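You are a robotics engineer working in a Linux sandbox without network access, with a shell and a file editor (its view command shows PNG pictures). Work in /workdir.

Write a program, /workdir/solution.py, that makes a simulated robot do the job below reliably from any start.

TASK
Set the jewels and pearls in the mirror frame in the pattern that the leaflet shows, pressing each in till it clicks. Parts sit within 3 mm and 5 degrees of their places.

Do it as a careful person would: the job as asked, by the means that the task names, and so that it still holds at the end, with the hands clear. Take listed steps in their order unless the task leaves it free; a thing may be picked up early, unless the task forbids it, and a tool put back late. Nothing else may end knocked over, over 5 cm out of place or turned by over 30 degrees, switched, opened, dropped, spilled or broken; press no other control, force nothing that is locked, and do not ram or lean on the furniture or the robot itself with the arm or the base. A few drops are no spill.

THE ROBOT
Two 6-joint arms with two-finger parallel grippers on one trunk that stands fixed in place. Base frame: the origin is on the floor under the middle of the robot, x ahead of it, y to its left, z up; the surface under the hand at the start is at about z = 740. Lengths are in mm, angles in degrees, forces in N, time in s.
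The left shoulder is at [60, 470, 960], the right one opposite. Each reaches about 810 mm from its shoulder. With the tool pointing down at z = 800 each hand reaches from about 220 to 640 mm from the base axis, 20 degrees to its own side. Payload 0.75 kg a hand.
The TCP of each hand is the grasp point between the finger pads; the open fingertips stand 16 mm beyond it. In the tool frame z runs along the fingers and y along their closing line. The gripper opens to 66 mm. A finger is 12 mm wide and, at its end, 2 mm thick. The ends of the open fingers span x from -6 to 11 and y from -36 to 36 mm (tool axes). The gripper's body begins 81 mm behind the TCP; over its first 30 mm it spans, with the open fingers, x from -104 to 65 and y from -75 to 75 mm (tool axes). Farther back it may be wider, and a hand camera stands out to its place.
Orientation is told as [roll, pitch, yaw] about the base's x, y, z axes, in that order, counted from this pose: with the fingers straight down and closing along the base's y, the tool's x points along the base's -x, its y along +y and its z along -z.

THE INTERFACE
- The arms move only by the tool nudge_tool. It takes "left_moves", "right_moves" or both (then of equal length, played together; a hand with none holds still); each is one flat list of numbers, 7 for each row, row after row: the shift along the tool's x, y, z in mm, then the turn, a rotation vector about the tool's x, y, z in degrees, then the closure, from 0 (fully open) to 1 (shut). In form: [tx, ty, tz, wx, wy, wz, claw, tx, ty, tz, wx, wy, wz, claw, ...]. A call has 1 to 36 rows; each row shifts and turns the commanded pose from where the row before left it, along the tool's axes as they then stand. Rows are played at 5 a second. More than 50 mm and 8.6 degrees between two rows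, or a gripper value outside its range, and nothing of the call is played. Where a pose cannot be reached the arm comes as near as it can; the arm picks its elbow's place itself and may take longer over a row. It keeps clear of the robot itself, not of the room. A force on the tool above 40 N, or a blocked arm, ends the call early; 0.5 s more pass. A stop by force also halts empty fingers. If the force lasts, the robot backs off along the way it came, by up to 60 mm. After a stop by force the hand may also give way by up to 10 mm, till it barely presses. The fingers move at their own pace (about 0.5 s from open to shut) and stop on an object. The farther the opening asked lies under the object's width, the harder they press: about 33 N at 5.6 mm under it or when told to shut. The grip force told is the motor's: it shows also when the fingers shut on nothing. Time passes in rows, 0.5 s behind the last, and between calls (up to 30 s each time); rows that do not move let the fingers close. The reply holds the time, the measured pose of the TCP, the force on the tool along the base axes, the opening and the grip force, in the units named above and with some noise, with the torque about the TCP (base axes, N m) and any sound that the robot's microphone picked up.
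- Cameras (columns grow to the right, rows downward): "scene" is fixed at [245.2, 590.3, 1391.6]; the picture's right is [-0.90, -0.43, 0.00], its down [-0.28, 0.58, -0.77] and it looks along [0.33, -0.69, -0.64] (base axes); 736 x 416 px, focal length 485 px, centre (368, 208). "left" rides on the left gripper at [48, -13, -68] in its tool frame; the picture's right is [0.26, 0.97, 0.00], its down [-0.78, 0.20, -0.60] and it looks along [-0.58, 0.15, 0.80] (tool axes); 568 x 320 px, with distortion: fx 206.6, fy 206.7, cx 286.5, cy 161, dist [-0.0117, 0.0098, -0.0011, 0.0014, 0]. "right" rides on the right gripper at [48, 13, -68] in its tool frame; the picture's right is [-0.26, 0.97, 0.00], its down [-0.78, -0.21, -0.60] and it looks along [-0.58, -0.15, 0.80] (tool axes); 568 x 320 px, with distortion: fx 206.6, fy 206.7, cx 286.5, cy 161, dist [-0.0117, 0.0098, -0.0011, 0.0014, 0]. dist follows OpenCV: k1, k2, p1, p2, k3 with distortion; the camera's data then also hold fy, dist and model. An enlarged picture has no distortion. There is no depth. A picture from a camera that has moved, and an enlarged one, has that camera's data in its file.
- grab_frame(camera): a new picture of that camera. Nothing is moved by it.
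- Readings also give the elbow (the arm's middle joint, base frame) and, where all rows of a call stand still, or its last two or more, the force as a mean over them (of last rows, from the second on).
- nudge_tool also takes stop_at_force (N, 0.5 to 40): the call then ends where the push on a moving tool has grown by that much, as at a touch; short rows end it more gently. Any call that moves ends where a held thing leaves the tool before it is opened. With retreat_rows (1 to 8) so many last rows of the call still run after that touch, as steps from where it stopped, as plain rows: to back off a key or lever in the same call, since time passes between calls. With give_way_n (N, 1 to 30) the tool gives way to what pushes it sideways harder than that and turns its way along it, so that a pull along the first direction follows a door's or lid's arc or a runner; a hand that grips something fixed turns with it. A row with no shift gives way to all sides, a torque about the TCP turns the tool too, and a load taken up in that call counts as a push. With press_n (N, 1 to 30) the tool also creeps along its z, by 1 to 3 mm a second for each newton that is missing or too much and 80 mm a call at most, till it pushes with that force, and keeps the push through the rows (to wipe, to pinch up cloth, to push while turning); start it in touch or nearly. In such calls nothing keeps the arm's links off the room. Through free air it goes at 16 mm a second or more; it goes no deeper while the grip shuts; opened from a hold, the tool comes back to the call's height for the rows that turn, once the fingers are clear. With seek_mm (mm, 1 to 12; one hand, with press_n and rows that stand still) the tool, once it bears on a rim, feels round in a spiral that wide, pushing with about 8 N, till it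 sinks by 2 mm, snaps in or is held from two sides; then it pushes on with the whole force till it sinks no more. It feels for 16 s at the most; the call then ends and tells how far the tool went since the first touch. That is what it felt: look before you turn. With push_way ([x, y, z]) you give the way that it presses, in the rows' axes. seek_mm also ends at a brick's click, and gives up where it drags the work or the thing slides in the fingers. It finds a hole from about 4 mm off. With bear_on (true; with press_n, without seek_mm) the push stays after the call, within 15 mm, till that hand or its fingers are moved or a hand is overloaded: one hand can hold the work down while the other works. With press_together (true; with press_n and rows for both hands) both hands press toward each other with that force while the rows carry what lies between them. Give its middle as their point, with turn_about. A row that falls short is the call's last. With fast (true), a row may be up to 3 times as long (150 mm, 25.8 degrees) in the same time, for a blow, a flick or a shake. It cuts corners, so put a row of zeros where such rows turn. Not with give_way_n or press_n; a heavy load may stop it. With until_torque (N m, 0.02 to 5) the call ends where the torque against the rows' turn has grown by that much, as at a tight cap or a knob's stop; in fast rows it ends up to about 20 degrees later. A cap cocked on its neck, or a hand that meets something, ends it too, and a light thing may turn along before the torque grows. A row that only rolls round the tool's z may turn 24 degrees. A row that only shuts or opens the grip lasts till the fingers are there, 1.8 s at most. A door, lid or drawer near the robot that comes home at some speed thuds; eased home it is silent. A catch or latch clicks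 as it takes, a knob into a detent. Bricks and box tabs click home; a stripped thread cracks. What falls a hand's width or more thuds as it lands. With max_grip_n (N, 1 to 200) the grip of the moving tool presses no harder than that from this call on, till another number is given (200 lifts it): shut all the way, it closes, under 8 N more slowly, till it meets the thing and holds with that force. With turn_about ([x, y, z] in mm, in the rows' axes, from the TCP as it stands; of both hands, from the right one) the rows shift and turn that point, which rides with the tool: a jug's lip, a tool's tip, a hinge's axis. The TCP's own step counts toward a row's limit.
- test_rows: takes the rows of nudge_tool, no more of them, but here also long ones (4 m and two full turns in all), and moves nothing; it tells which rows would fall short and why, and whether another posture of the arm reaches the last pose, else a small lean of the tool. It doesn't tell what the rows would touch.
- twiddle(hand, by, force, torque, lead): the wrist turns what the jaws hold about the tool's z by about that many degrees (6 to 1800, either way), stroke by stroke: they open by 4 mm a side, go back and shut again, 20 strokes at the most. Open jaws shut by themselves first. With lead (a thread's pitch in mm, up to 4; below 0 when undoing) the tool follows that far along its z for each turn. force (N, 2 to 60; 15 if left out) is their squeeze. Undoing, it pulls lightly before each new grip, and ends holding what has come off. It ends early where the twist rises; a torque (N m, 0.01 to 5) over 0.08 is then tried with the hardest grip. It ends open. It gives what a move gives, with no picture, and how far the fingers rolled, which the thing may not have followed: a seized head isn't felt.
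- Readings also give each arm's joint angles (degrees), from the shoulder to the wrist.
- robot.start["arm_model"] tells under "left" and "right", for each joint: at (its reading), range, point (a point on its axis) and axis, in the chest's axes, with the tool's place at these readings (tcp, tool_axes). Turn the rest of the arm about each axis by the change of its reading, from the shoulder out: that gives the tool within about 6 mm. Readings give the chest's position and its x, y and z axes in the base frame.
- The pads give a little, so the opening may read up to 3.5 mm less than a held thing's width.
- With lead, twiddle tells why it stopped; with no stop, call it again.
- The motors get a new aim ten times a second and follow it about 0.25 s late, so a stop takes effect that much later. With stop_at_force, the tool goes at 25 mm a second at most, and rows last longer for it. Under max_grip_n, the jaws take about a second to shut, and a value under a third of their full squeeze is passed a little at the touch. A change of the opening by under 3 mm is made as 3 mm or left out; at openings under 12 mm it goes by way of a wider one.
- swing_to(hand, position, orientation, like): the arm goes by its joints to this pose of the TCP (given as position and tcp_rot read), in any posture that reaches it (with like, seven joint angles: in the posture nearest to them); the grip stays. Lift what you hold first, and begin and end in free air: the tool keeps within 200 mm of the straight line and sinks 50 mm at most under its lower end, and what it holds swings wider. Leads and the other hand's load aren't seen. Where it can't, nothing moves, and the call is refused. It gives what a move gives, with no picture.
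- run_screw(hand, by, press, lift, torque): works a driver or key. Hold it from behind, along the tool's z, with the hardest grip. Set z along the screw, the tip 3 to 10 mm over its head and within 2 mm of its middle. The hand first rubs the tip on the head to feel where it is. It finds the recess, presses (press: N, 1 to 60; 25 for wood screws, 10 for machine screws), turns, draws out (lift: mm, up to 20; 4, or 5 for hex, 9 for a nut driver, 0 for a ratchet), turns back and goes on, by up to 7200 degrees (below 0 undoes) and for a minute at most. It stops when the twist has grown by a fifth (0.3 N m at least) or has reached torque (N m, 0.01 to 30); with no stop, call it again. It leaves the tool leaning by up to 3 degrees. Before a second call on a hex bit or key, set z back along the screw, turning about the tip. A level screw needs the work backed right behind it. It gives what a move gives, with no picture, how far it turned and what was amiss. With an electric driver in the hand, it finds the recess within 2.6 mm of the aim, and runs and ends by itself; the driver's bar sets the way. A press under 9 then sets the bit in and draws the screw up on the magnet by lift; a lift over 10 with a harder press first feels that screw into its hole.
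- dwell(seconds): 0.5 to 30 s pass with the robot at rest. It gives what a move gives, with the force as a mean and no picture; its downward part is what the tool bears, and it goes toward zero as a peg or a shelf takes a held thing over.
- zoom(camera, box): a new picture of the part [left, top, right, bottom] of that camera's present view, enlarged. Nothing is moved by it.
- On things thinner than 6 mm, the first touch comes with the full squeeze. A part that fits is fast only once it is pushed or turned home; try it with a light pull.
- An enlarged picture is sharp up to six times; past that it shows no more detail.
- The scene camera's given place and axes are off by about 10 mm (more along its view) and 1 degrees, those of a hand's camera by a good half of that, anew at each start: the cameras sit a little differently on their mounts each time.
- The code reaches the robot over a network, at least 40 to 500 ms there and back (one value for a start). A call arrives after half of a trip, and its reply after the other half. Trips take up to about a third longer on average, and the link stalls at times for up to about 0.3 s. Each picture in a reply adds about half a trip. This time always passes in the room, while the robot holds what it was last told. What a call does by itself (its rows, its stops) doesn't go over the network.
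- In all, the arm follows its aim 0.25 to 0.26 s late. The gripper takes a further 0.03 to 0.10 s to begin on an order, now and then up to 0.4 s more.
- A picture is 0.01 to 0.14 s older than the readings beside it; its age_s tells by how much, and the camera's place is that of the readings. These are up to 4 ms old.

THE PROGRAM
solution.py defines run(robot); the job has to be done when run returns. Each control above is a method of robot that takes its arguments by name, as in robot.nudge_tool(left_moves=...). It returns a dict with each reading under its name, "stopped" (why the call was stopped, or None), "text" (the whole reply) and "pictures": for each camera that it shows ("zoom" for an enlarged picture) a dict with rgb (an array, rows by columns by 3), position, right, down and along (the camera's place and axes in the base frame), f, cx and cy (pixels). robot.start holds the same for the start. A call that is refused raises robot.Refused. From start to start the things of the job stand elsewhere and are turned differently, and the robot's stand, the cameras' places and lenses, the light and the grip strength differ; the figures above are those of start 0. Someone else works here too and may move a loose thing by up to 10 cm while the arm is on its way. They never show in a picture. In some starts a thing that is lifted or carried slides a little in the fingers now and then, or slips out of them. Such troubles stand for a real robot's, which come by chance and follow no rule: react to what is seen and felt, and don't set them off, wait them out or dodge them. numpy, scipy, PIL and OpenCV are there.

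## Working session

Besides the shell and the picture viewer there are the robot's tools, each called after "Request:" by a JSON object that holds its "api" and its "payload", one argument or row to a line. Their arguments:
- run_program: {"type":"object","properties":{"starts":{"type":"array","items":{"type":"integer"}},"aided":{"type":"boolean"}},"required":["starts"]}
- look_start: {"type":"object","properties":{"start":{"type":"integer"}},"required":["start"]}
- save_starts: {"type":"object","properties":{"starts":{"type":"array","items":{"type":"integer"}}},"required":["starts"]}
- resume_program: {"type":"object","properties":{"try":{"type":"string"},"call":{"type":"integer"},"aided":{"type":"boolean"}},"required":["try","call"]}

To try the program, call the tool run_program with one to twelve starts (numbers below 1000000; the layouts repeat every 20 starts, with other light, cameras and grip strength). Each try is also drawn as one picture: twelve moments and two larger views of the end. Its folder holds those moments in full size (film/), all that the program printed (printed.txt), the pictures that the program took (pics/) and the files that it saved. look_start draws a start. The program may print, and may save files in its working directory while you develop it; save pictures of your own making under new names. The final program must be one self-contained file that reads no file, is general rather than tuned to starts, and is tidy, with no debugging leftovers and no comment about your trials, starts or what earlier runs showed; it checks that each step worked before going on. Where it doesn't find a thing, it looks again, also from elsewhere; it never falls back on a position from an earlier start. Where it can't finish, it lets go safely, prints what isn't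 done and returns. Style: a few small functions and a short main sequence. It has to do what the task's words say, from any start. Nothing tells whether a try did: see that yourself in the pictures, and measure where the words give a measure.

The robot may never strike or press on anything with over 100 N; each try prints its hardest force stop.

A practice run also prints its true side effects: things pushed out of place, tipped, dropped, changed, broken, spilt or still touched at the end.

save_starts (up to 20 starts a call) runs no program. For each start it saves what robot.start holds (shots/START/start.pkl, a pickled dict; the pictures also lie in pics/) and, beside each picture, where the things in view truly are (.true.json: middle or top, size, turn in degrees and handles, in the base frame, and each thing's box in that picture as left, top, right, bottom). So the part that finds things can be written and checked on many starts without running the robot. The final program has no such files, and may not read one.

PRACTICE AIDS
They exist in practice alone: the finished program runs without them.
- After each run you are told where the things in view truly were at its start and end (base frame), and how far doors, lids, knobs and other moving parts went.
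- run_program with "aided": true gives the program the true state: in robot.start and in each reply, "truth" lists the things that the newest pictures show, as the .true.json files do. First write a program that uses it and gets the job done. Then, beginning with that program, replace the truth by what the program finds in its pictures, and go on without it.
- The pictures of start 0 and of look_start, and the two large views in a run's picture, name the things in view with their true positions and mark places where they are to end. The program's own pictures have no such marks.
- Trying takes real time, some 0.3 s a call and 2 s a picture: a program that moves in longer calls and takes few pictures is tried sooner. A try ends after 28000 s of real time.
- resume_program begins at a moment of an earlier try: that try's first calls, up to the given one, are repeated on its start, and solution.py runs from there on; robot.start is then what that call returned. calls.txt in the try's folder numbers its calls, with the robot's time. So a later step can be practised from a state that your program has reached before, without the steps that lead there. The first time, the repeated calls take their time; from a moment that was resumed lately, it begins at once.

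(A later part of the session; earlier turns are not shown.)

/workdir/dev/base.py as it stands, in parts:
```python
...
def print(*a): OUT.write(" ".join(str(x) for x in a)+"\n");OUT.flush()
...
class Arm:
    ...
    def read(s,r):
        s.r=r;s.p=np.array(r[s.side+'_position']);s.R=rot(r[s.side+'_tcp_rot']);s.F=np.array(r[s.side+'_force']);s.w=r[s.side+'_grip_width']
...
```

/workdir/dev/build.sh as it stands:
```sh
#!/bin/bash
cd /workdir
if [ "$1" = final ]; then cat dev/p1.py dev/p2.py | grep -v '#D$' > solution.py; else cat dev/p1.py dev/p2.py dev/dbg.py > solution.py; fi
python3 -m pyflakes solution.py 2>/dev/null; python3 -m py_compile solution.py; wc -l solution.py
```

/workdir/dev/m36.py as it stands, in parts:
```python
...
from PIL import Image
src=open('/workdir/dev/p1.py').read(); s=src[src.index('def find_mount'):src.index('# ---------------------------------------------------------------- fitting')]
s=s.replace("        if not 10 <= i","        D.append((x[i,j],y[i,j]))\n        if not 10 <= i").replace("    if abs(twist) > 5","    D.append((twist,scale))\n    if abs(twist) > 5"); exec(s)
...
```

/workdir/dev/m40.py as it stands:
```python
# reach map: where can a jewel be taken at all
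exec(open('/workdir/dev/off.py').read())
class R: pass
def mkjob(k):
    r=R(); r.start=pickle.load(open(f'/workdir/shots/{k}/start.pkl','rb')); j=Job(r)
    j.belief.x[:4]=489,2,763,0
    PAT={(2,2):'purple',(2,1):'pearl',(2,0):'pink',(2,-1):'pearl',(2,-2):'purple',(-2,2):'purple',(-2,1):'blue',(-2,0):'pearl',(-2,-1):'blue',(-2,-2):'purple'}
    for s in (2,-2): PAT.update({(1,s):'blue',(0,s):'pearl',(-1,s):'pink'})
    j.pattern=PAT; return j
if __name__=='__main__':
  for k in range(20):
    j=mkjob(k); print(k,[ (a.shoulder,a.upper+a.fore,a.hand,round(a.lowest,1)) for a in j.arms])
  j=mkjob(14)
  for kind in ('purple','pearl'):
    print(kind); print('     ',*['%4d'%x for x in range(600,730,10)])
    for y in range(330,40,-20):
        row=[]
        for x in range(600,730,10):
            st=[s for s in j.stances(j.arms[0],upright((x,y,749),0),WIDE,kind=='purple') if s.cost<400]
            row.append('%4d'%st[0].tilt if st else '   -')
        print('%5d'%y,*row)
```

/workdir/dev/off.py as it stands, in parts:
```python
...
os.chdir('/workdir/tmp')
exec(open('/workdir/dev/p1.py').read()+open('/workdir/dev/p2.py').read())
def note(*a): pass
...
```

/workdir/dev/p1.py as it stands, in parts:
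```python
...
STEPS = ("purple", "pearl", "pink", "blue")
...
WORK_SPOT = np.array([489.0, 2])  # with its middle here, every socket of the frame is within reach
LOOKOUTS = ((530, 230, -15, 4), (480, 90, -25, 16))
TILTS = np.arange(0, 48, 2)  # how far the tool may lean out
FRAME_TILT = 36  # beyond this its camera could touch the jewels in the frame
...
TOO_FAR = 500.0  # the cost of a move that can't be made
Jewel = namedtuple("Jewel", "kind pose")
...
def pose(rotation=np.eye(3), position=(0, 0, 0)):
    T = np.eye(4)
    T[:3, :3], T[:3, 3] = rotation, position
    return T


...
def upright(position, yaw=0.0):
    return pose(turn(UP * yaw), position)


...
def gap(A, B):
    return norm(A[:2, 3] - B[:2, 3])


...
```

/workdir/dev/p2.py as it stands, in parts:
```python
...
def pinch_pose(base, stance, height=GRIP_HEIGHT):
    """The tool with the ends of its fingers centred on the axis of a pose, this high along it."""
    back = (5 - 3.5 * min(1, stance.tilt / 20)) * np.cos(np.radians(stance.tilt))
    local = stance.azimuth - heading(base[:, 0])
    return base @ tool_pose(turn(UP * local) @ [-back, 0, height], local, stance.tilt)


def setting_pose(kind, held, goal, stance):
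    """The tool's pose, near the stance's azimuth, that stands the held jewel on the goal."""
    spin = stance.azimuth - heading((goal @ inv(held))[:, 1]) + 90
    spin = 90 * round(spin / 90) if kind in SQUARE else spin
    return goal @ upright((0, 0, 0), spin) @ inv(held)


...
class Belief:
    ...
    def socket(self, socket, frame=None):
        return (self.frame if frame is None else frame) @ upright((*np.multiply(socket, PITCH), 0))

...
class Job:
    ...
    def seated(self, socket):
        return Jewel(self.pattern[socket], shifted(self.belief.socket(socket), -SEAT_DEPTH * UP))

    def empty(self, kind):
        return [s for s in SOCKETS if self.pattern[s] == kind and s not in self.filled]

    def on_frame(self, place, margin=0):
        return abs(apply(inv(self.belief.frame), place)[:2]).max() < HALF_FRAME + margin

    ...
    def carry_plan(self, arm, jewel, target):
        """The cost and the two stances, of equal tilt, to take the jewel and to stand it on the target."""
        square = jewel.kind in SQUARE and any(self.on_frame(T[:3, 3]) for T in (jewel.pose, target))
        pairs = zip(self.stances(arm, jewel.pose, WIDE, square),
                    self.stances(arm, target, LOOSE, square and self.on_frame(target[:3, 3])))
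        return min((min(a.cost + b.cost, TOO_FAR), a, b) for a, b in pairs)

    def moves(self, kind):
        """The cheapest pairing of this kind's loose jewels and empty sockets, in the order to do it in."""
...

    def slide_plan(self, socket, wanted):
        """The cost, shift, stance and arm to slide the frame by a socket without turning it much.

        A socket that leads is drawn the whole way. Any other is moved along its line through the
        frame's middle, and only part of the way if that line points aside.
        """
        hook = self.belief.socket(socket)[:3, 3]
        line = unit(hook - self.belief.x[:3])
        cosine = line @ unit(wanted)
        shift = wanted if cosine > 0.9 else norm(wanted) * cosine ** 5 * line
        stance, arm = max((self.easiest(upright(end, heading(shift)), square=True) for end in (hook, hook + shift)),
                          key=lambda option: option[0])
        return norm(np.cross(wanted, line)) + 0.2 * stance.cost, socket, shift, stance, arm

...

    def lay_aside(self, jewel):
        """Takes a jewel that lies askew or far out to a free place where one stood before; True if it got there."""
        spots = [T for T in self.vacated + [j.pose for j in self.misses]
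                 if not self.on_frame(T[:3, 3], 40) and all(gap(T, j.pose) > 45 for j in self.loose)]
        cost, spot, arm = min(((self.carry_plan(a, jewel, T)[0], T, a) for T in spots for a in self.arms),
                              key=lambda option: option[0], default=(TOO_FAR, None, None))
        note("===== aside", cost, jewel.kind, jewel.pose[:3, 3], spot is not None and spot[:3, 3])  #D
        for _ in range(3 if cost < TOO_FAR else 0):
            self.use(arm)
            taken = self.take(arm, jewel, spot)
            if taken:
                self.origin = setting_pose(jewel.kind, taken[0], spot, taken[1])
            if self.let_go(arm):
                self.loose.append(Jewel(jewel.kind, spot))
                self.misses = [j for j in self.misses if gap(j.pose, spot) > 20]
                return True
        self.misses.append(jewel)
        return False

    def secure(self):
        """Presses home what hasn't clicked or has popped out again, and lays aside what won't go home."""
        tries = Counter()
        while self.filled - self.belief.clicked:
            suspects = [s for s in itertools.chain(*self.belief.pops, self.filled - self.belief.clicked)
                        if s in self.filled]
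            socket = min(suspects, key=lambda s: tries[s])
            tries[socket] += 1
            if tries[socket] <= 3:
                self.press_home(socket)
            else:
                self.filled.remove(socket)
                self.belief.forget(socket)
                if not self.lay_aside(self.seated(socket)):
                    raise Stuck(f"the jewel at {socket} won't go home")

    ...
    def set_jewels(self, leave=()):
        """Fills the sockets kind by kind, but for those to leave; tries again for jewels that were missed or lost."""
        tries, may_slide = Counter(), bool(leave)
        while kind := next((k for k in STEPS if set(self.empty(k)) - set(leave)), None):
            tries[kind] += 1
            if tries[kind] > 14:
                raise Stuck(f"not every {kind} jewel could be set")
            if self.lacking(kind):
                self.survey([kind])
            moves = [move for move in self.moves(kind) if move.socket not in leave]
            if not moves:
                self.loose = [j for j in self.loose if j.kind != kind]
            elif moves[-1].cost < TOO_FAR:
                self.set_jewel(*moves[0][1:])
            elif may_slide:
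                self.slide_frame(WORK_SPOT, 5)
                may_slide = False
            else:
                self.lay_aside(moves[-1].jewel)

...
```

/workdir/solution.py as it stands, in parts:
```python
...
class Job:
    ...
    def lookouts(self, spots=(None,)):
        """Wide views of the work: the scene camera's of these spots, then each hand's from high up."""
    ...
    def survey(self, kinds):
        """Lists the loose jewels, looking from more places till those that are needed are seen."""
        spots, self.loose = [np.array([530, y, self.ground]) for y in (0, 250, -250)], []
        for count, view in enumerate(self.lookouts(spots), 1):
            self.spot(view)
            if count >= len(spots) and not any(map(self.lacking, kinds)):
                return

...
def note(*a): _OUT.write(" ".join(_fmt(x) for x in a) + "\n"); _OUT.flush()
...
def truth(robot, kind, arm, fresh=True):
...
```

```bash
cd /workdir; python3 - <<'E'
p='dev/p1.py'; s=open(p).read()
def rep(a,b):
    global s
    assert s.count(a)==1,(s.count(a),a); s=s.replace(a,b)
rep('''LOOKOUTS = ((530, 230, -15, 4), (480, 90, -25, 16))
''','''LOOKOUTS = ((530, 230, -15, 4), (480, 90, -25, 16), (400, 130, 0, 0),  # the left hand's x, y, azimuth and tilt
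            (330, 250, -15, 10), (480, 340, 0, 0), (550, 170, -30, 14))
''')
open(p,'w').write(s)
p='dev/p2.py'; s=open(p).read()
rep('''    def lay_aside(self, jewel):
        """Takes a jewel that lies askew or far out to a free place where one stood before; True if it got there."""
        spots = [T for T in self.vacated + [j.pose for j in self.misses]
                 if not self.on_frame(T[:3, 3], 40) and all(gap(T, j.pose) > 45 for j in self.loose)]
        cost, spot, arm = min(((self.carry_plan(a, jewel, T)[0], T, a) for T in spots for a in self.arms),
                              key=lambda option: option[0], default=(TOO_FAR, None, None))
''','''    def lay_aside(self, jewel, socket):
        """Takes a jewel that lies askew or far out to a better place on its way to the socket; True if it got there."""
        cost, spot, arm = self.aside_plan(jewel, socket)
''')
rep('''                self.origin = setting_pose(jewel.kind, taken[0], spot, taken[1])
''','''                self.origin = pinch_pose(spot, taken[1])
''')
rep('''    def slide_plan(self, socket, wanted):
''','''    def aside_plan(self, jewel, socket):
        """The cost, place and arm to put a jewel down on the way to its socket, where one has stood before."""
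        options = [(TOO_FAR, None, None)]
        for T in self.vacated + [j.pose for j in self.misses]:
            if not self.on_frame(T[:3, 3], 40) and all(gap(T, j.pose) > 45 for j in self.loose):
                onward = min(self.carry_plan(a, Jewel(jewel.kind, T), self.belief.socket(socket))[0] for a in self.arms)
                options += [(self.carry_plan(a, jewel, T)[0] + onward / 5, T, a) for a in self.arms]
        return min(options, key=lambda option: option[0])

    def slide_plan(self, socket, wanted):
''')
rep("self.lay_aside(self.seated(socket))","self.lay_aside(self.seated(socket), socket)")
rep("self.lay_aside(moves[-1].jewel)","self.lay_aside(moves[-1].jewel, moves[-1].socket)")
open(p,'w').write(s)
E
cat > dev/m46.py <<'E'
# simulated planning with one moved jewel, biased to hard places
exec(open('/workdir/dev/m44.py').read().split("def case")[0])
def plan_order():
    j=mkjob(14); j.loose=[Jewel(k,upright((x,y,749))) for k,x,y in S]; order=[]
    for k in STEPS:
        while j.empty(k):
            if k=='blue' and len(j.empty(k))==2: j.belief.x[:4]=550,-18,763,5
            leave=[(-2,1),(-2,-1)] if len(j.empty(k))>2 else []
            m=[m for m in j.moves(k) if m.socket not in leave][0]
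            order.append((m.jewel,m.socket,m.arm.side,j.belief.x[:4].copy())); j.active=m.arm
            j.loose=[q for q in j.loose if q is not m.jewel]; j.filled.add(m.socket)
    return order
ORDER=plan_order()
def case(seed):
    rng=np.random.default_rng(seed); j=mkjob(14)
    while True:
        i=rng.integers(16); jew0,sock,side,fr=ORDER[i]; k=jew0.kind; j.belief.x[:4]=fr
        a=rng.uniform(0,2*np.pi); r=rng.uniform(80,100); p=jew0.pose[:3,3]+[r*np.cos(a),r*np.sin(a),0]
        rest=[o[0] for o in ORDER[i+1:]]
        if 405<p[0]<720 and not j.on_frame(p,20) and all(norm(p[:2]-o.pose[:2,3])>35 for o in rest): break
    jew=Jewel(k,upright(p,rng.uniform(-45,45))); j.loose=rest+[jew]; j.active=j.arms[side=='right']
    j.filled={o[1] for o in ORDER[:i]}; j.vacated=[o[0].pose for o in ORDER[:i]]; j.misses=[jew0]
    leave=[(-2,1),(-2,-1)] if i<14 else []; log=[]
    for n in range(3):
        m=[m for m in j.moves(k) if m.socket not in leave]
        if m[-1].cost<TOO_FAR: return ('relay' if n else 'direct'),k,p,log,max(q.cost for q in m),sock
        c,T,arm=j.aside_plan(m[-1].jewel,m[-1].socket)
        if c>=TOO_FAR: break
        _,a,b=j.carry_plan(arm,m[-1].jewel,T)
        log.append((m[-1].jewel is jew,round(c),T[:2,3].tolist(),'az%.0f t%d c%.0f > az%.0f c%.0f'%(a.azimuth,a.tilt,a.cost,b.azimuth,b.cost)))
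        j.vacated.append(m[-1].jewel.pose); j.misses=[]
        j.loose=[q for q in j.loose if q is not m[-1].jewel]+[Jewel(k,upright(T[:3,3],rng.uniform(-45,45)))]
    return 'FAIL',k,p,log,500,sock
if __name__=='__main__':
    for o in ORDER: print(o[0].kind,o[0].pose[:2,3],o[1],o[2])
    with Pool(2) as P: R=P.map(case,range(int(sys.argv[1])))
    print(Counter(r[0] for r in R))
    for r in R:
        if r[0]!='direct' or r[4]>100: print(r[0],r[1],r[2][:2].round(),r[5],r[3],round(r[4]))
E
time OMP_NUM_THREADS=1 timeout 570 python3 dev/m46.py 800
```

```text
purple [ 615. -295.] (2, -2) right
purple [615. 215.] (-2, -2) left
purple [550. 155.] (2, 2) left
purple [485. 215.] (-2, 2) left
pearl [615. 155.] (0, -2) left
pearl [615. 275.] (2, 1) left
pearl [550. 215.] (-2, 0) left
pearl [550. 275.] (0, 2) left
pearl [ 615. -235.] (2, -1) right
pink [ 485. -295.] (2, 0) right
pink [ 550. -295.] (-1, -2) right
pink [485. 275.] (-1, 2) left
blue [485. 155.] (1, 2) left
blue [ 550. -235.] (1, -2) right
blue [ 550. -175.] (-2, 1) right
blue [ 485. -235.] (-2, -1) right
Counter({'direct': 769, 'relay': 30, 'FAIL': 1})
relay purple [674. 154.] (-2, -2) [(True, 82, [615.0, 215.0], 'az-27 t32 c38 > az-55 c35')] 47
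relay purple [697. 199.] (-2, -2) [(True, 83, [615.0, 215.0], 'az-23 t32 c39 > az-55 c35')] 45
relay pearl [697. 151.] (0, -2) [(True, 206, [615.0, 155.0], 'az-27 t40 c58 > az0 c49')] 76
direct purple [ 695. -267.] (2, -2) [] 107
relay pearl [691. 126.] (0, -2) [(True, 220, [615.0, 155.0], 'az-29 t44 c64 > az0 c56')] 76
FAIL pearl [700. 109.] (0, -2) [] 500
relay purple [657. 139.] (-2, -2) [(True, 74, [615.0, 215.0], 'az-29 t30 c34 > az-40 c32')] 45
direct pearl [698. 161.] (0, -2) [] 112
relay purple [688. 164.] (-2, -2) [(True, 94, [615.0, 215.0], 'az-26 t36 c44 > az-55 c41')] 46
relay purple [640. 130.] (2, 2) [(True, 61, [615.0, 215.0], 'az-30 t26 c28 > az-25 c24')] 41
relay pearl [660.  76.] (0, -2) [(True, 222, [615.0, 155.0], 'az-33 t44 c66 > az0 c56')] 76
relay pearl [697. 154.] (0, -2) [(True, 202, [615.0, 155.0], 'az-26 t40 c53 > az0 c49')] 76
relay pearl [693. 109.] (0, -2) [(True, 250, [615.0, 155.0], 'az-30 t46 c90 > az0 c60')] 76
relay pearl [664.  79.] (0, -2) [(True, 223, [615.0, 155.0], 'az-33 t44 c67 > az0 c56')] 76
relay pearl [649.  65.] (0, -2) [(True, 211, [615.0, 155.0], 'az-35 t42 c59 > az0 c52')] 76
relay pearl [673.  95.] (0, -2) [(True, 220, [615.0, 155.0], 'az-31 t44 c64 > az0 c56')] 76
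relay purple [705. 240.] (-2, -2) [(True, 76, [615.0, 215.0], 'az-20 t30 c35 > az-40 c32')] 46
relay purple [ 709. -268.] (2, -2) [(True, 70, [615.0, -295.0], 'az17 t28 c32 > az47 c29')] 47
relay pearl [659.  86.] (0, -2) [(True, 202, [615.0, 155.0], 'az-33 t40 c53 > az0 c49')] 76
direct pearl [697. 161.] (0, -2) [] 109
relay pearl [694. 114.] (0, -2) [(True, 246, [615.0, 155.0], 'az-29 t46 c86 > az0 c60')] 76
relay pearl [702. 150.] (0, -2) [(True, 218, [615.0, 155.0], 'az-27 t42 c66 > az0 c52')] 76
relay pearl [671.  89.] (0, -2) [(True, 224, [615.0, 155.0], 'az-32 t44 c68 > az0 c56')] 76
relay purple [703. 235.] (-2, -2) [(True, 75, [615.0, 215.0], 'az-20 t30 c35 > az-40 c32')] 47
relay purple [705. 206.] (-2, -2) [(True, 89, [615.0, 215.0], 'az-22 t34 c42 > az-55 c38')] 46
relay pearl [694. 117.] (0, -2) [(True, 242, [615.0, 155.0], 'az-29 t46 c82 > az0 c60')] 76
relay pearl [711. 158.] (0, -2) [(True, 230, [615.0, 155.0], 'az-26 t46 c69 > az0 c60')] 76
relay pearl [708. 157.] (0, -2) [(True, 225, [615.0, 155.0], 'az-26 t44 c68 > az0 c56')] 76
relay pearl [709. 150.] (0, -2) [(True, 234, [615.0, 155.0], 'az-26 t46 c74 > az0 c60')] 76
relay pearl [713. 140.] (0, -2) [(True, 262, [615.0, 155.0], 'az-27 t46 c102 > az0 c60')] 76
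relay purple [707. 188.] (-2, -2) [(True, 103, [615.0, 215.0], 'az-24 t38 c48 > az-55 c45')] 47
relay pearl [680.  89.] (0, -2) [(True, 250, [615.0, 155.0], 'az-32 t46 c89 > az0 c60')] 76
relay pearl [673.  79.] (0, -2) [(True, 247, [615.0, 155.0], 'az-33 t44 c91 > az0 c56')] 76
relay purple [646. 128.] (-2, -2) [(True, 68, [615.0, 215.0], 'az-30 t28 c31 > az-25 c28')] 48
real	5m28.391s
user	9m54.563s
sys	0m0.499s
```

```bash
cd /workdir; cat > dev/t_far.py <<'E'

_set_jewels, _moves = Job.set_jewels, Job.moves
_DONE = []
def _carry(self, kind, frm, to):
    j = min((j for j in self.loose if j.kind == kind), key=lambda j: norm(j.pose[:2, 3] - frm))
    T, arm, vac = upright((*to, self.ground)), self.arms[0], list(self.vacated)
    self.aside_plan = lambda jewel, socket: (self.carry_plan(arm, jewel, T)[0], T, arm)
    note('!relay', kind, to, self.lay_aside(j, (0, 2)), truth(self.robot, kind, arm))
    del self.aside_plan
    self.vacated = vac
    self.loose = [q for q in self.loose if gap(q.pose, T) > 20] + [j]
def _m(self, kind):
    rng = np.random.default_rng(int(abs(self.robot.start['pictures']['scene']['position'][0]) * 10))
    if kind == 'purple' and kind not in _DONE:
        _DONE.append(kind)
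        for view in self.lookouts(()):
            self.spot(view)
        self.survey(STEPS)
        _carry(self, kind, (615, 215), [(706, 182), (695, 167), (686, 148)][rng.integers(3)])
    if kind == 'pearl' and kind not in _DONE:
        _DONE.append(kind)
        _carry(self, kind, (615, 155), [(711, 150), (675, 88), (694, 118), (655, 72)][rng.integers(4)])
    return _moves(self, kind)
Job.moves = _m
E
dev/build.sh; cat dev/t_far.py >> solution.py
```

```text
1432 solution.py
```

Request:
{"api": "run_program", "payload": {
  "starts": [0,1,2,3,4,5],
  "aided": true
}}

```text
start 0: the program ran to its end; ended at 1214 s after 906 calls; force stops 0; side effects: none; picture: runs/030_start0/film.png
truly, at the start (base frame, mm): square purple jewel middle [485.0, 215.0, 758.0], turned -90.0 degrees; dome pearl middle [615.0, -235.0, 759.0], turned -90.0 degrees; round pink jewel middle [485.0, 275.0, 758.0], turned -90.0 degrees; dome pearl middle [615.0, 275.0, 759.0], turned -90.0 degrees; square purple jewel middle [550.0, 155.0, 758.0], turned -90.0 degrees; round blue jewel middle [550.0, -175.0, 758.0], turned -90.0 degrees; round blue jewel middle [485.0, 155.0, 758.0], turned -90.0 degrees; dome pearl middle [550.0, 275.0, 759.0], turned -90.0 degrees; dome pearl middle [550.0, 215.0, 759.0], turned -90.0 degrees; round pink jewel middle [550.0, -295.0, 758.0], turned -90.0 degrees; round pink jewel middle [485.0, -295.0, 758.0], turned -90.0 degrees; square purple jewel middle [615.0, -295.0, 758.0], turned -90.0 degrees; round blue jewel middle [550.0, -235.0, 758.0], turned -90.0 degrees; dome pearl middle [615.0, 155.0, 759.0], turned -90.0 degrees; round blue jewel middle [485.0, -235.0, 758.0], turned -90.0 degrees; square purple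 jewel middle [615.0, 215.0, 758.0], turned -90.0 degrees
truly, at the end (base frame, mm): square purple jewel middle [460.0, 45.0, 769.0], turned -173.0 degrees; dome pearl middle [632.0, -56.0, 770.0], turned -71.0 degrees; round pink jewel middle [500.0, 50.0, 769.0], turned -109.0 degrees; dome pearl middle [623.0, 23.0, 770.0], turned -113.0 degrees; square purple jewel middle [619.0, 63.0, 769.0], turned -84.0 degrees; round blue jewel middle [597.0, -100.0, 769.0], turned -79.0 degrees; round blue jewel middle [579.0, 59.0, 769.0], turned -91.0 degrees; dome pearl middle [469.0, -34.0, 770.0], turned -123.0 degrees; dome pearl middle [539.0, 54.0, 770.0], turned -104.0 degrees; round pink jewel middle [628.0, -16.0, 769.0], turned -109.0 degrees; round pink jewel middle [517.0, -109.0, 769.0], turned -64.0 degrees; square purple jewel middle [637.0, -96.0, 769.0], turned -83.0 degrees; round blue jewel middle [473.0, -74.0, 769.0], turned -72.0 degrees; dome pearl middle [557.0, -105.0, 770.0], turned -95.0 degrees; round blue jewel middle [464.0, 6.0, 769.0], turned -69.0 degrees; square purple jewel middle [478.0, -114.0, 769.0], turned -176.0 degrees
Every jewel has clicked in its place.

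start 1: the program ran to its end; ended at 1456 s after 970 calls; force stops 0; side effects: none; picture: runs/030_start1/film.png
truly, at the start (base frame, mm): square purple jewel middle [485.0, 215.0, 758.0], turned -90.0 degrees; dome pearl middle [615.0, -235.0, 759.0], turned -90.0 degrees; round pink jewel middle [485.0, 275.0, 758.0], turned -90.0 degrees; dome pearl middle [615.0, 275.0, 759.0], turned -90.0 degrees; square purple jewel middle [550.0, 155.0, 758.0], turned -90.0 degrees; round blue jewel middle [550.0, -175.0, 758.0], turned -90.0 degrees; round blue jewel middle [485.0, 155.0, 758.0], turned -90.0 degrees; dome pearl middle [550.0, 275.0, 759.0], turned -90.0 degrees; dome pearl middle [550.0, 215.0, 759.0], turned -90.0 degrees; round pink jewel middle [550.0, -295.0, 758.0], turned -90.0 degrees; round pink jewel middle [485.0, -295.0, 758.0], turned -90.0 degrees; square purple jewel middle [615.0, -295.0, 758.0], turned -90.0 degrees; round blue jewel middle [550.0, -235.0, 758.0], turned -90.0 degrees; dome pearl middle [615.0, 155.0, 759.0], turned -90.0 degrees; round blue jewel middle [485.0, -235.0, 758.0], turned -90.0 degrees; square purple jewel middle [615.0, 215.0, 758.0], turned -90.0 degrees
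truly, at the end (base frame, mm): square purple jewel middle [494.0, 74.0, 769.0], turned 179.0 degrees; dome pearl middle [650.0, -51.0, 770.0], turned -93.0 degrees; round pink jewel middle [534.0, 73.0, 769.0], turned -114.0 degrees; dome pearl middle [569.0, -88.0, 770.0], turned -97.0 degrees; square purple jewel middle [489.0, -85.0, 769.0], turned 178.0 degrees; round blue jewel middle [609.0, -89.0, 769.0], turned -86.0 degrees; round blue jewel middle [614.0, 71.0, 769.0], turned -95.0 degrees; dome pearl middle [574.0, 72.0, 770.0], turned -115.0 degrees; dome pearl middle [653.0, 29.0, 770.0], turned -88.0 degrees; round pink jewel middle [651.0, -11.0, 769.0], turned -118.0 degrees; round pink jewel middle [529.0, -87.0, 769.0], turned -71.0 degrees; square purple jewel middle [649.0, -91.0, 769.0], turned -92.0 degrees; round blue jewel middle [493.0, 35.0, 769.0], turned -95.0 degrees; dome pearl middle [491.0, -5.0, 770.0], turned 168.0 degrees; round blue jewel middle [490.0, -45.0, 769.0], turned -74.0 degrees; square purple jewel middle [654.0, 69.0, 769.0], turned -91.0 degrees
Every jewel has clicked in its place.

start 2: the program ran to its end; ended at 1189 s after 985 calls; force stops 0; side effects: none; picture: runs/030_start2/film.png
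truly, at the start (base frame, mm): square purple jewel middle [485.0, 215.0, 758.0], turned -90.0 degrees; dome pearl middle [615.0, -235.0, 759.0], turned -90.0 degrees; round pink jewel middle [485.0, 275.0, 758.0], turned -90.0 degrees; dome pearl middle [615.0, 275.0, 759.0], turned -90.0 degrees; square purple jewel middle [550.0, 155.0, 758.0], turned -90.0 degrees; round blue jewel middle [550.0, -175.0, 758.0], turned -90.0 degrees; round blue jewel middle [485.0, 155.0, 758.0], turned -90.0 degrees; dome pearl middle [550.0, 275.0, 759.0], turned -90.0 degrees; dome pearl middle [550.0, 215.0, 759.0], turned -90.0 degrees; round pink jewel middle [550.0, -295.0, 758.0], turned -90.0 degrees; round pink jewel middle [485.0, -295.0, 758.0], turned -90.0 degrees; square purple jewel middle [615.0, -295.0, 758.0], turned -90.0 degrees; round blue jewel middle [550.0, -235.0, 758.0], turned -90.0 degrees; dome pearl middle [615.0, 155.0, 759.0], turned -90.0 degrees; round blue jewel middle [485.0, -235.0, 758.0], turned -90.0 degrees; square purple jewel middle [615.0, 215.0, 758.0], turned -90.0 degrees
truly, at the end (base frame, mm): square purple jewel middle [468.0, 52.0, 769.0], turned -175.0 degrees; dome pearl middle [638.0, -55.0, 770.0], turned -72.0 degrees; round pink jewel middle [508.0, 55.0, 769.0], turned -108.0 degrees; dome pearl middle [561.0, -101.0, 770.0], turned -91.0 degrees; square purple jewel middle [628.0, 65.0, 769.0], turned -86.0 degrees; round blue jewel middle [601.0, -98.0, 769.0], turned -79.0 degrees; round blue jewel middle [588.0, 62.0, 769.0], turned -90.0 degrees; dome pearl middle [475.0, -28.0, 770.0], turned -120.0 degrees; dome pearl middle [548.0, 58.0, 770.0], turned -103.0 degrees; round pink jewel middle [634.0,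 -15.0, 769.0], turned -110.0 degrees; round pink jewel middle [521.0, -104.0, 769.0], turned -66.0 degrees; square purple jewel middle [641.0, -94.0, 769.0], turned -87.0 degrees; round blue jewel middle [472.0, 12.0, 769.0], turned -65.0 degrees; dome pearl middle [631.0, 25.0, 770.0], turned -175.0 degrees; round blue jewel middle [478.0, -68.0, 769.0], turned -119.0 degrees; square purple jewel middle [481.0, -108.0, 769.0], turned -175.0 degrees
Every jewel has clicked in its place.

start 3: the program ran to its end; ended at 1162 s after 906 calls; force stops 1, the hardest at 40 N; side effects: none; picture: runs/030_start3/film.png
truly, at the start (base frame, mm): square purple jewel middle [485.0, 215.0, 758.0], turned -90.0 degrees; dome pearl middle [615.0, -235.0, 759.0], turned -90.0 degrees; round pink jewel middle [485.0, 275.0, 758.0], turned -90.0 degrees; dome pearl middle [615.0, 275.0, 759.0], turned -90.0 degrees; square purple jewel middle [550.0, 155.0, 758.0], turned -90.0 degrees; round blue jewel middle [550.0, -175.0, 758.0], turned -90.0 degrees; round blue jewel middle [485.0, 155.0, 758.0], turned -90.0 degrees; dome pearl middle [550.0, 275.0, 759.0], turned -90.0 degrees; dome pearl middle [550.0, 215.0, 759.0], turned -90.0 degrees; round pink jewel middle [550.0, -295.0, 758.0], turned -90.0 degrees; round pink jewel middle [485.0, -295.0, 758.0], turned -90.0 degrees; square purple jewel middle [615.0, -295.0, 758.0], turned -90.0 degrees; round blue jewel middle [550.0, -235.0, 758.0], turned -90.0 degrees; dome pearl middle [615.0, 155.0, 759.0], turned -90.0 degrees; round blue jewel middle [485.0, -235.0, 758.0], turned -90.0 degrees; square purple jewel middle [615.0, 215.0, 758.0], turned -90.0 degrees
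truly, at the end (base frame, mm): square purple jewel middle [454.0, 43.0, 769.0], turned -174.0 degrees; dome pearl middle [624.0, -62.0, 770.0], turned -72.0 degrees; round pink jewel middle [494.0, 47.0, 769.0], turned -111.0 degrees; dome pearl middle [617.0, 18.0, 770.0], turned -110.0 degrees; square purple jewel middle [613.0, 58.0, 769.0], turned -85.0 degrees; round blue jewel middle [588.0, -105.0, 769.0], turned -81.0 degrees; round blue jewel middle [573.0, 54.0, 769.0], turned -93.0 degrees; dome pearl middle [461.0, -36.0, 770.0], turned -123.0 degrees; dome pearl middle [534.0, 50.0, 770.0], turned -105.0 degrees; round pink jewel middle [620.0, -22.0, 769.0], turned -112.0 degrees; round pink jewel middle [508.0, -112.0, 769.0], turned -67.0 degrees; square purple jewel middle [627.0, -102.0, 769.0], turned -85.0 degrees; round blue jewel middle [464.0, -76.0, 769.0], turned -71.0 degrees; dome pearl middle [548.0, -109.0, 770.0], turned -83.0 degrees; round blue jewel middle [457.0, 4.0, 769.0], turned -69.0 degrees; square purple jewel middle [468.0, -116.0, 769.0], turned -174.0 degrees
Every jewel has clicked in its place.

start 4: the program ran to its end; ended at 1191 s after 991 calls; force stops 0; side effects: none; picture: runs/030_start4/film.png
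truly, at the start (base frame, mm): square purple jewel middle [485.0, 215.0, 758.0], turned -90.0 degrees; dome pearl middle [615.0, -235.0, 759.0], turned -90.0 degrees; round pink jewel middle [485.0, 275.0, 758.0], turned -90.0 degrees; dome pearl middle [615.0, 275.0, 759.0], turned -90.0 degrees; square purple jewel middle [550.0, 155.0, 758.0], turned -90.0 degrees; round blue jewel middle [550.0, -175.0, 758.0], turned -90.0 degrees; round blue jewel middle [485.0, 155.0, 758.0], turned -90.0 degrees; dome pearl middle [550.0, 275.0, 759.0], turned -90.0 degrees; dome pearl middle [550.0, 215.0, 759.0], turned -90.0 degrees; round pink jewel middle [550.0, -295.0, 758.0], turned -90.0 degrees; round pink jewel middle [485.0, -295.0, 758.0], turned -90.0 degrees; square purple jewel middle [615.0, -295.0, 758.0], turned -90.0 degrees; round blue jewel middle [550.0, -235.0, 758.0], turned -90.0 degrees; dome pearl middle [615.0, 155.0, 759.0], turned -90.0 degrees; round blue jewel middle [485.0, -235.0, 758.0], turned -90.0 degrees; square purple jewel middle [615.0, 215.0, 758.0], turned -90.0 degrees
truly, at the end (base frame, mm): square purple jewel middle [467.0, 51.0, 769.0], turned -178.0 degrees; dome pearl middle [632.0, -62.0, 770.0], turned -75.0 degrees; round pink jewel middle [507.0, 52.0, 769.0], turned -110.0 degrees; dome pearl middle [629.0, 18.0, 770.0], turned -125.0 degrees; square purple jewel middle [627.0, 57.0, 769.0], turned -88.0 degrees; round blue jewel middle [594.0, -104.0, 769.0], turned -80.0 degrees; round blue jewel middle [587.0, 56.0, 769.0], turned -92.0 degrees; dome pearl middle [547.0, 54.0, 770.0], turned -111.0 degrees; dome pearl middle [470.0, -29.0, 770.0], turned -116.0 degrees; round pink jewel middle [630.0,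 -22.0, 769.0], turned -112.0 degrees; round pink jewel middle [514.0, -107.0, 769.0], turned -66.0 degrees; square purple jewel middle [634.0, -102.0, 769.0], turned -88.0 degrees; round blue jewel middle [472.0, -69.0, 769.0], turned -71.0 degrees; dome pearl middle [554.0, -106.0, 770.0], turned -81.0 degrees; round blue jewel middle [469.0, 11.0, 769.0], turned -69.0 degrees; square purple jewel middle [474.0, -109.0, 769.0], turned -180.0 degrees
Every jewel has clicked in its place.

start 5: the program ran to its end; ended at 1396 s after 971 calls; force stops 0; side effects: none; picture: runs/030_start5/film.png
truly, at the start (base frame, mm): square purple jewel middle [485.0, 215.0, 758.0], turned -90.0 degrees; dome pearl middle [615.0, -235.0, 759.0], turned -90.0 degrees; round pink jewel middle [485.0, 275.0, 758.0], turned -90.0 degrees; dome pearl middle [615.0, 275.0, 759.0], turned -90.0 degrees; square purple jewel middle [550.0, 155.0, 758.0], turned -90.0 degrees; round blue jewel middle [550.0, -175.0, 758.0], turned -90.0 degrees; round blue jewel middle [485.0, 155.0, 758.0], turned -90.0 degrees; dome pearl middle [550.0, 275.0, 759.0], turned -90.0 degrees; dome pearl middle [550.0, 215.0, 759.0], turned -90.0 degrees; round pink jewel middle [550.0, -295.0, 758.0], turned -90.0 degrees; round pink jewel middle [485.0, -295.0, 758.0], turned -90.0 degrees; square purple jewel middle [615.0, -295.0, 758.0], turned -90.0 degrees; round blue jewel middle [550.0, -235.0, 758.0], turned -90.0 degrees; dome pearl middle [615.0, 155.0, 759.0], turned -90.0 degrees; round blue jewel middle [485.0, -235.0, 758.0], turned -90.0 degrees; square purple jewel middle [615.0, 215.0, 758.0], turned -90.0 degrees
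truly, at the end (base frame, mm): square purple jewel middle [464.0, 42.0, 769.0], turned -174.0 degrees; dome pearl middle [636.0, -59.0, 770.0], turned -69.0 degrees; round pink jewel middle [504.0, 46.0, 769.0], turned -111.0 degrees; dome pearl middle [628.0, 20.0, 770.0], turned -111.0 degrees; square purple jewel middle [482.0, -117.0, 769.0], turned -172.0 degrees; round blue jewel middle [469.0, 2.0, 769.0], turned -72.0 degrees; round blue jewel middle [583.0, 55.0, 769.0], turned -92.0 degrees; dome pearl middle [544.0, 51.0, 770.0], turned -115.0 degrees; dome pearl middle [473.0, -38.0, 770.0], turned -116.0 degrees; round pink jewel middle [632.0, -20.0, 769.0], turned -101.0 degrees; round pink jewel middle [522.0, -113.0, 769.0], turned -66.0 degrees; square purple jewel middle [641.0, -99.0, 769.0], turned -83.0 degrees; round blue jewel middle [601.0, -104.0, 769.0], turned -74.0 degrees; dome pearl middle [561.0, -108.0, 770.0], turned -99.0 degrees; round blue jewel middle [477.0, -77.0, 769.0], turned -76.0 degrees; square purple jewel middle [623.0, 60.0, 769.0], turned -84.0 degrees
Every jewel has clicked in its place.
```

```bash
cd /workdir; for s in 0 1 2 3 4 5; do echo "== $s"; grep -v '^\.' runs/030_start$s/out.txt | grep -E '^LOST|=====|^take|^!' | grep -v slide | cut -c1-130 | grep -A1 -E '^LOST|aside|^!' | grep -v '^--' | sed 's/^LOST.*/LOST/' | head -24; grep -E 'stopped|out of reach' runs/030_start$s/out.txt | cut -c1-250; done
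```

```text
== 0
===== aside 93.14 purple [624.8 215.1 753.4] [706.  182.  753.4]
take purple 93.14 (45 az-54 t38) (48 az-24 t38)
!relay purple (706, 182) True purp(695,185,758 y-59 t0)
===== left purple [624.8 215.1] (-2, -2)
LOST
===== aside 192.13 purple [706.2 186.4 753.4] [624.8 215.1 753.4]
take purple 91.90 (47 az-24 t38) (45 az-54 t38)
===== aside 136.02 pearl [628.5 154.  752.4] [711.  150.  751.9]
take pearl 136.02 (60 az1 t46) (76 az-26 t46)
!relay pearl (711, 150) True pear(701,151,759 y-117 t0)
===== left pearl [628.5 154. ] (0, -2)
LOST
===== aside 258.33 pearl [717.1 148.3 751.9] [628.5 154.  752.4]
take pearl 129.32 (69 az-26 t46) (60 az1 t46)
== 1
===== aside 92.16 purple [617.1 199.9 747.4] [695.  167.  747.4]
take purple 92.16 (45 az-56 t38) (47 az-25 t38)
!relay purple (695, 167) True purp(695,181,758 y-59 t0)
===== left purple [617.1 199.9] (-2, -2)
LOST
===== aside 201.18 purple [702.5 171.4 747.4] [617.1 199.9 747.4]
take purple 86.97 (46 az-25 t36) (41 az-56 t36)
===== aside 141.37 pearl [618.3 143.3 747.2] [675.   88.  746.4]
take pearl 141.37 (56 az-1 t44) (85 az-32 t44)
!relay pearl (675, 88) True pear(676,100,759 y-121 t0)
===== left pearl [618.3 143.3] (0, -2)
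LOST
===== aside 500.00 pearl [685.1  81.5 746.4] False
===== aside 253.54 pearl [677.5  86.3 746.4] [487.1 206.1 748.2]
take pearl 138.82 (78 az-32 t46) (61 az-77 t46)
== 2
===== aside 91.92 purple [617.8 210.6 748.8] [695.  167.  748.8]
take purple 92.00 (45 az-55 t38) (47 az-25 t38)
!relay purple (695, 167) True purp(695,168,758 y-60 t0)
===== left purple [617.8 210.6] (-2, -2)
LOST
===== aside 201.00 purple [699.1 163.7 748.8] [617.8 210.6 748.8]
take purple 86.66 (45 az-26 t36) (41 az-55 t36)
===== aside 153.40 pearl [619.8 152.6 748.6] [694.  118.  747.6]
take pearl 142.36 (61 az0 t46) (82 az-29 t46)
!relay pearl (694, 118) True pear(698,119,759 y-120 t0)
===== left pearl [619.8 152.6] (0, -2)
LOST
===== aside 500.00 pearl [703.4 112.4 747.6] False
===== aside 259.95 pearl [697.9 114.9 747.6] [551.  152.5 750.5]
take pearl 144.15 (83 az-29 t46) (61 az-78 t46)
LOST
===== right blue [ 553.9 -243.1] (-2, 1)
== 3
===== aside 93.18 purple [618.5 226.9 753.1] [706.  182.  753.1]
take purple 93.16 (45 az-54 t38) (48 az-24 t38)
!relay purple (706, 182) True purp(703,174,758 y-60 t0)
===== left purple [618.5 226.9] (-2, -2)
LOST
===== aside 192.54 purple [706.6 185.9 753.1] [618.5 226.9 753.1]
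take purple 93.26 (48 az-24 t38) (45 az-54 t38)
===== aside 151.83 pearl [622.4 165.7 752.5] [711.  150.  751.7]
take pearl 136.36 (60 az2 t46) (76 az-26 t46)
!relay pearl (711, 150) True pear(707,142,759 y-117 t0)
===== left pearl [622.4 165.7] (0, -2)
LOST
===== aside 233.25 pearl [712.5 155.1 751.7] [622.4 165.7 752.5]
take pearl 132.91 (73 az-26 t46) (60 az2 t46)
.shove r 1040 tip [471.3 -70.8 760.2] lag [-13.   -2.4   5.   -1.2   2.2   0.1] F [-4.4 -3.8  1.6] w 0.00 stopped in row 1 (right hand): the force on the tool passed its limit at 40 N (the readings are from after the stop); the commanded pose is now 
== 4
===== aside 94.05 purple [613.  215.3 749.4] [706.  182.  749.4]
take purple 94.05 (45 az-54 t38) (49 az-24 t38)
!relay purple (706, 182) True purp(706,182,758 y-60 t0)
===== left purple [613.  215.3] (-2, -2)
LOST
===== aside 185.85 purple [703.  190.8 749.4] [613.  215.3 749.4]
take purple 93.92 (49 az-24 t38) (45 az-55 t38)
===== aside 159.72 pearl [615.2 156.6 749.8] [711.  150.  749.9]
take pearl 138.63 (61 az0 t46) (78 az-26 t46)
!relay pearl (711, 150) True pear(714,149,759 y-116 t0)
===== left pearl [615.2 156.6] (0, -2)
LOST
===== aside 250.60 pearl [715.1 150.3 749.9] [615.2 156.6 749.8]
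take pearl 145.15 (85 az-26 t46) (60 az1 t46)
LOST
===== right pearl [ 625.7 -340.7] (2, -1)
== 5
===== aside 90.73 purple [611.7 221.7 751. ] [686. 148. 751.]
take purple 90.73 (41 az-54 t36) (49 az-27 t36)
!relay purple (686, 148) True purp(685,143,758 y-63 t0)
===== left purple [551.3 159.3] (-2, -2)
LOST
===== aside 93.12 purple [681.4 145.9 751. ] [611.7 221.7 751. ]
take purple 86.67 (45 az-27 t36) (41 az-54 t36)
===== aside 125.69 pearl [615.5 158.6 751.5] [655.   72.  751.5]
take pearl 125.71 (56 az1 t44) (70 az-49 t44)
!relay pearl (655, 72) True pear(656,72,759 y-140 t0)
===== left pearl [615.5 158.6] (0, -2)
LOST
===== aside 265.36 pearl [665.9  60.7 751.5] [615.5 158.6 751.5]
take pearl 125.34 (69 az-49 t44) (56 az1 t44)
```

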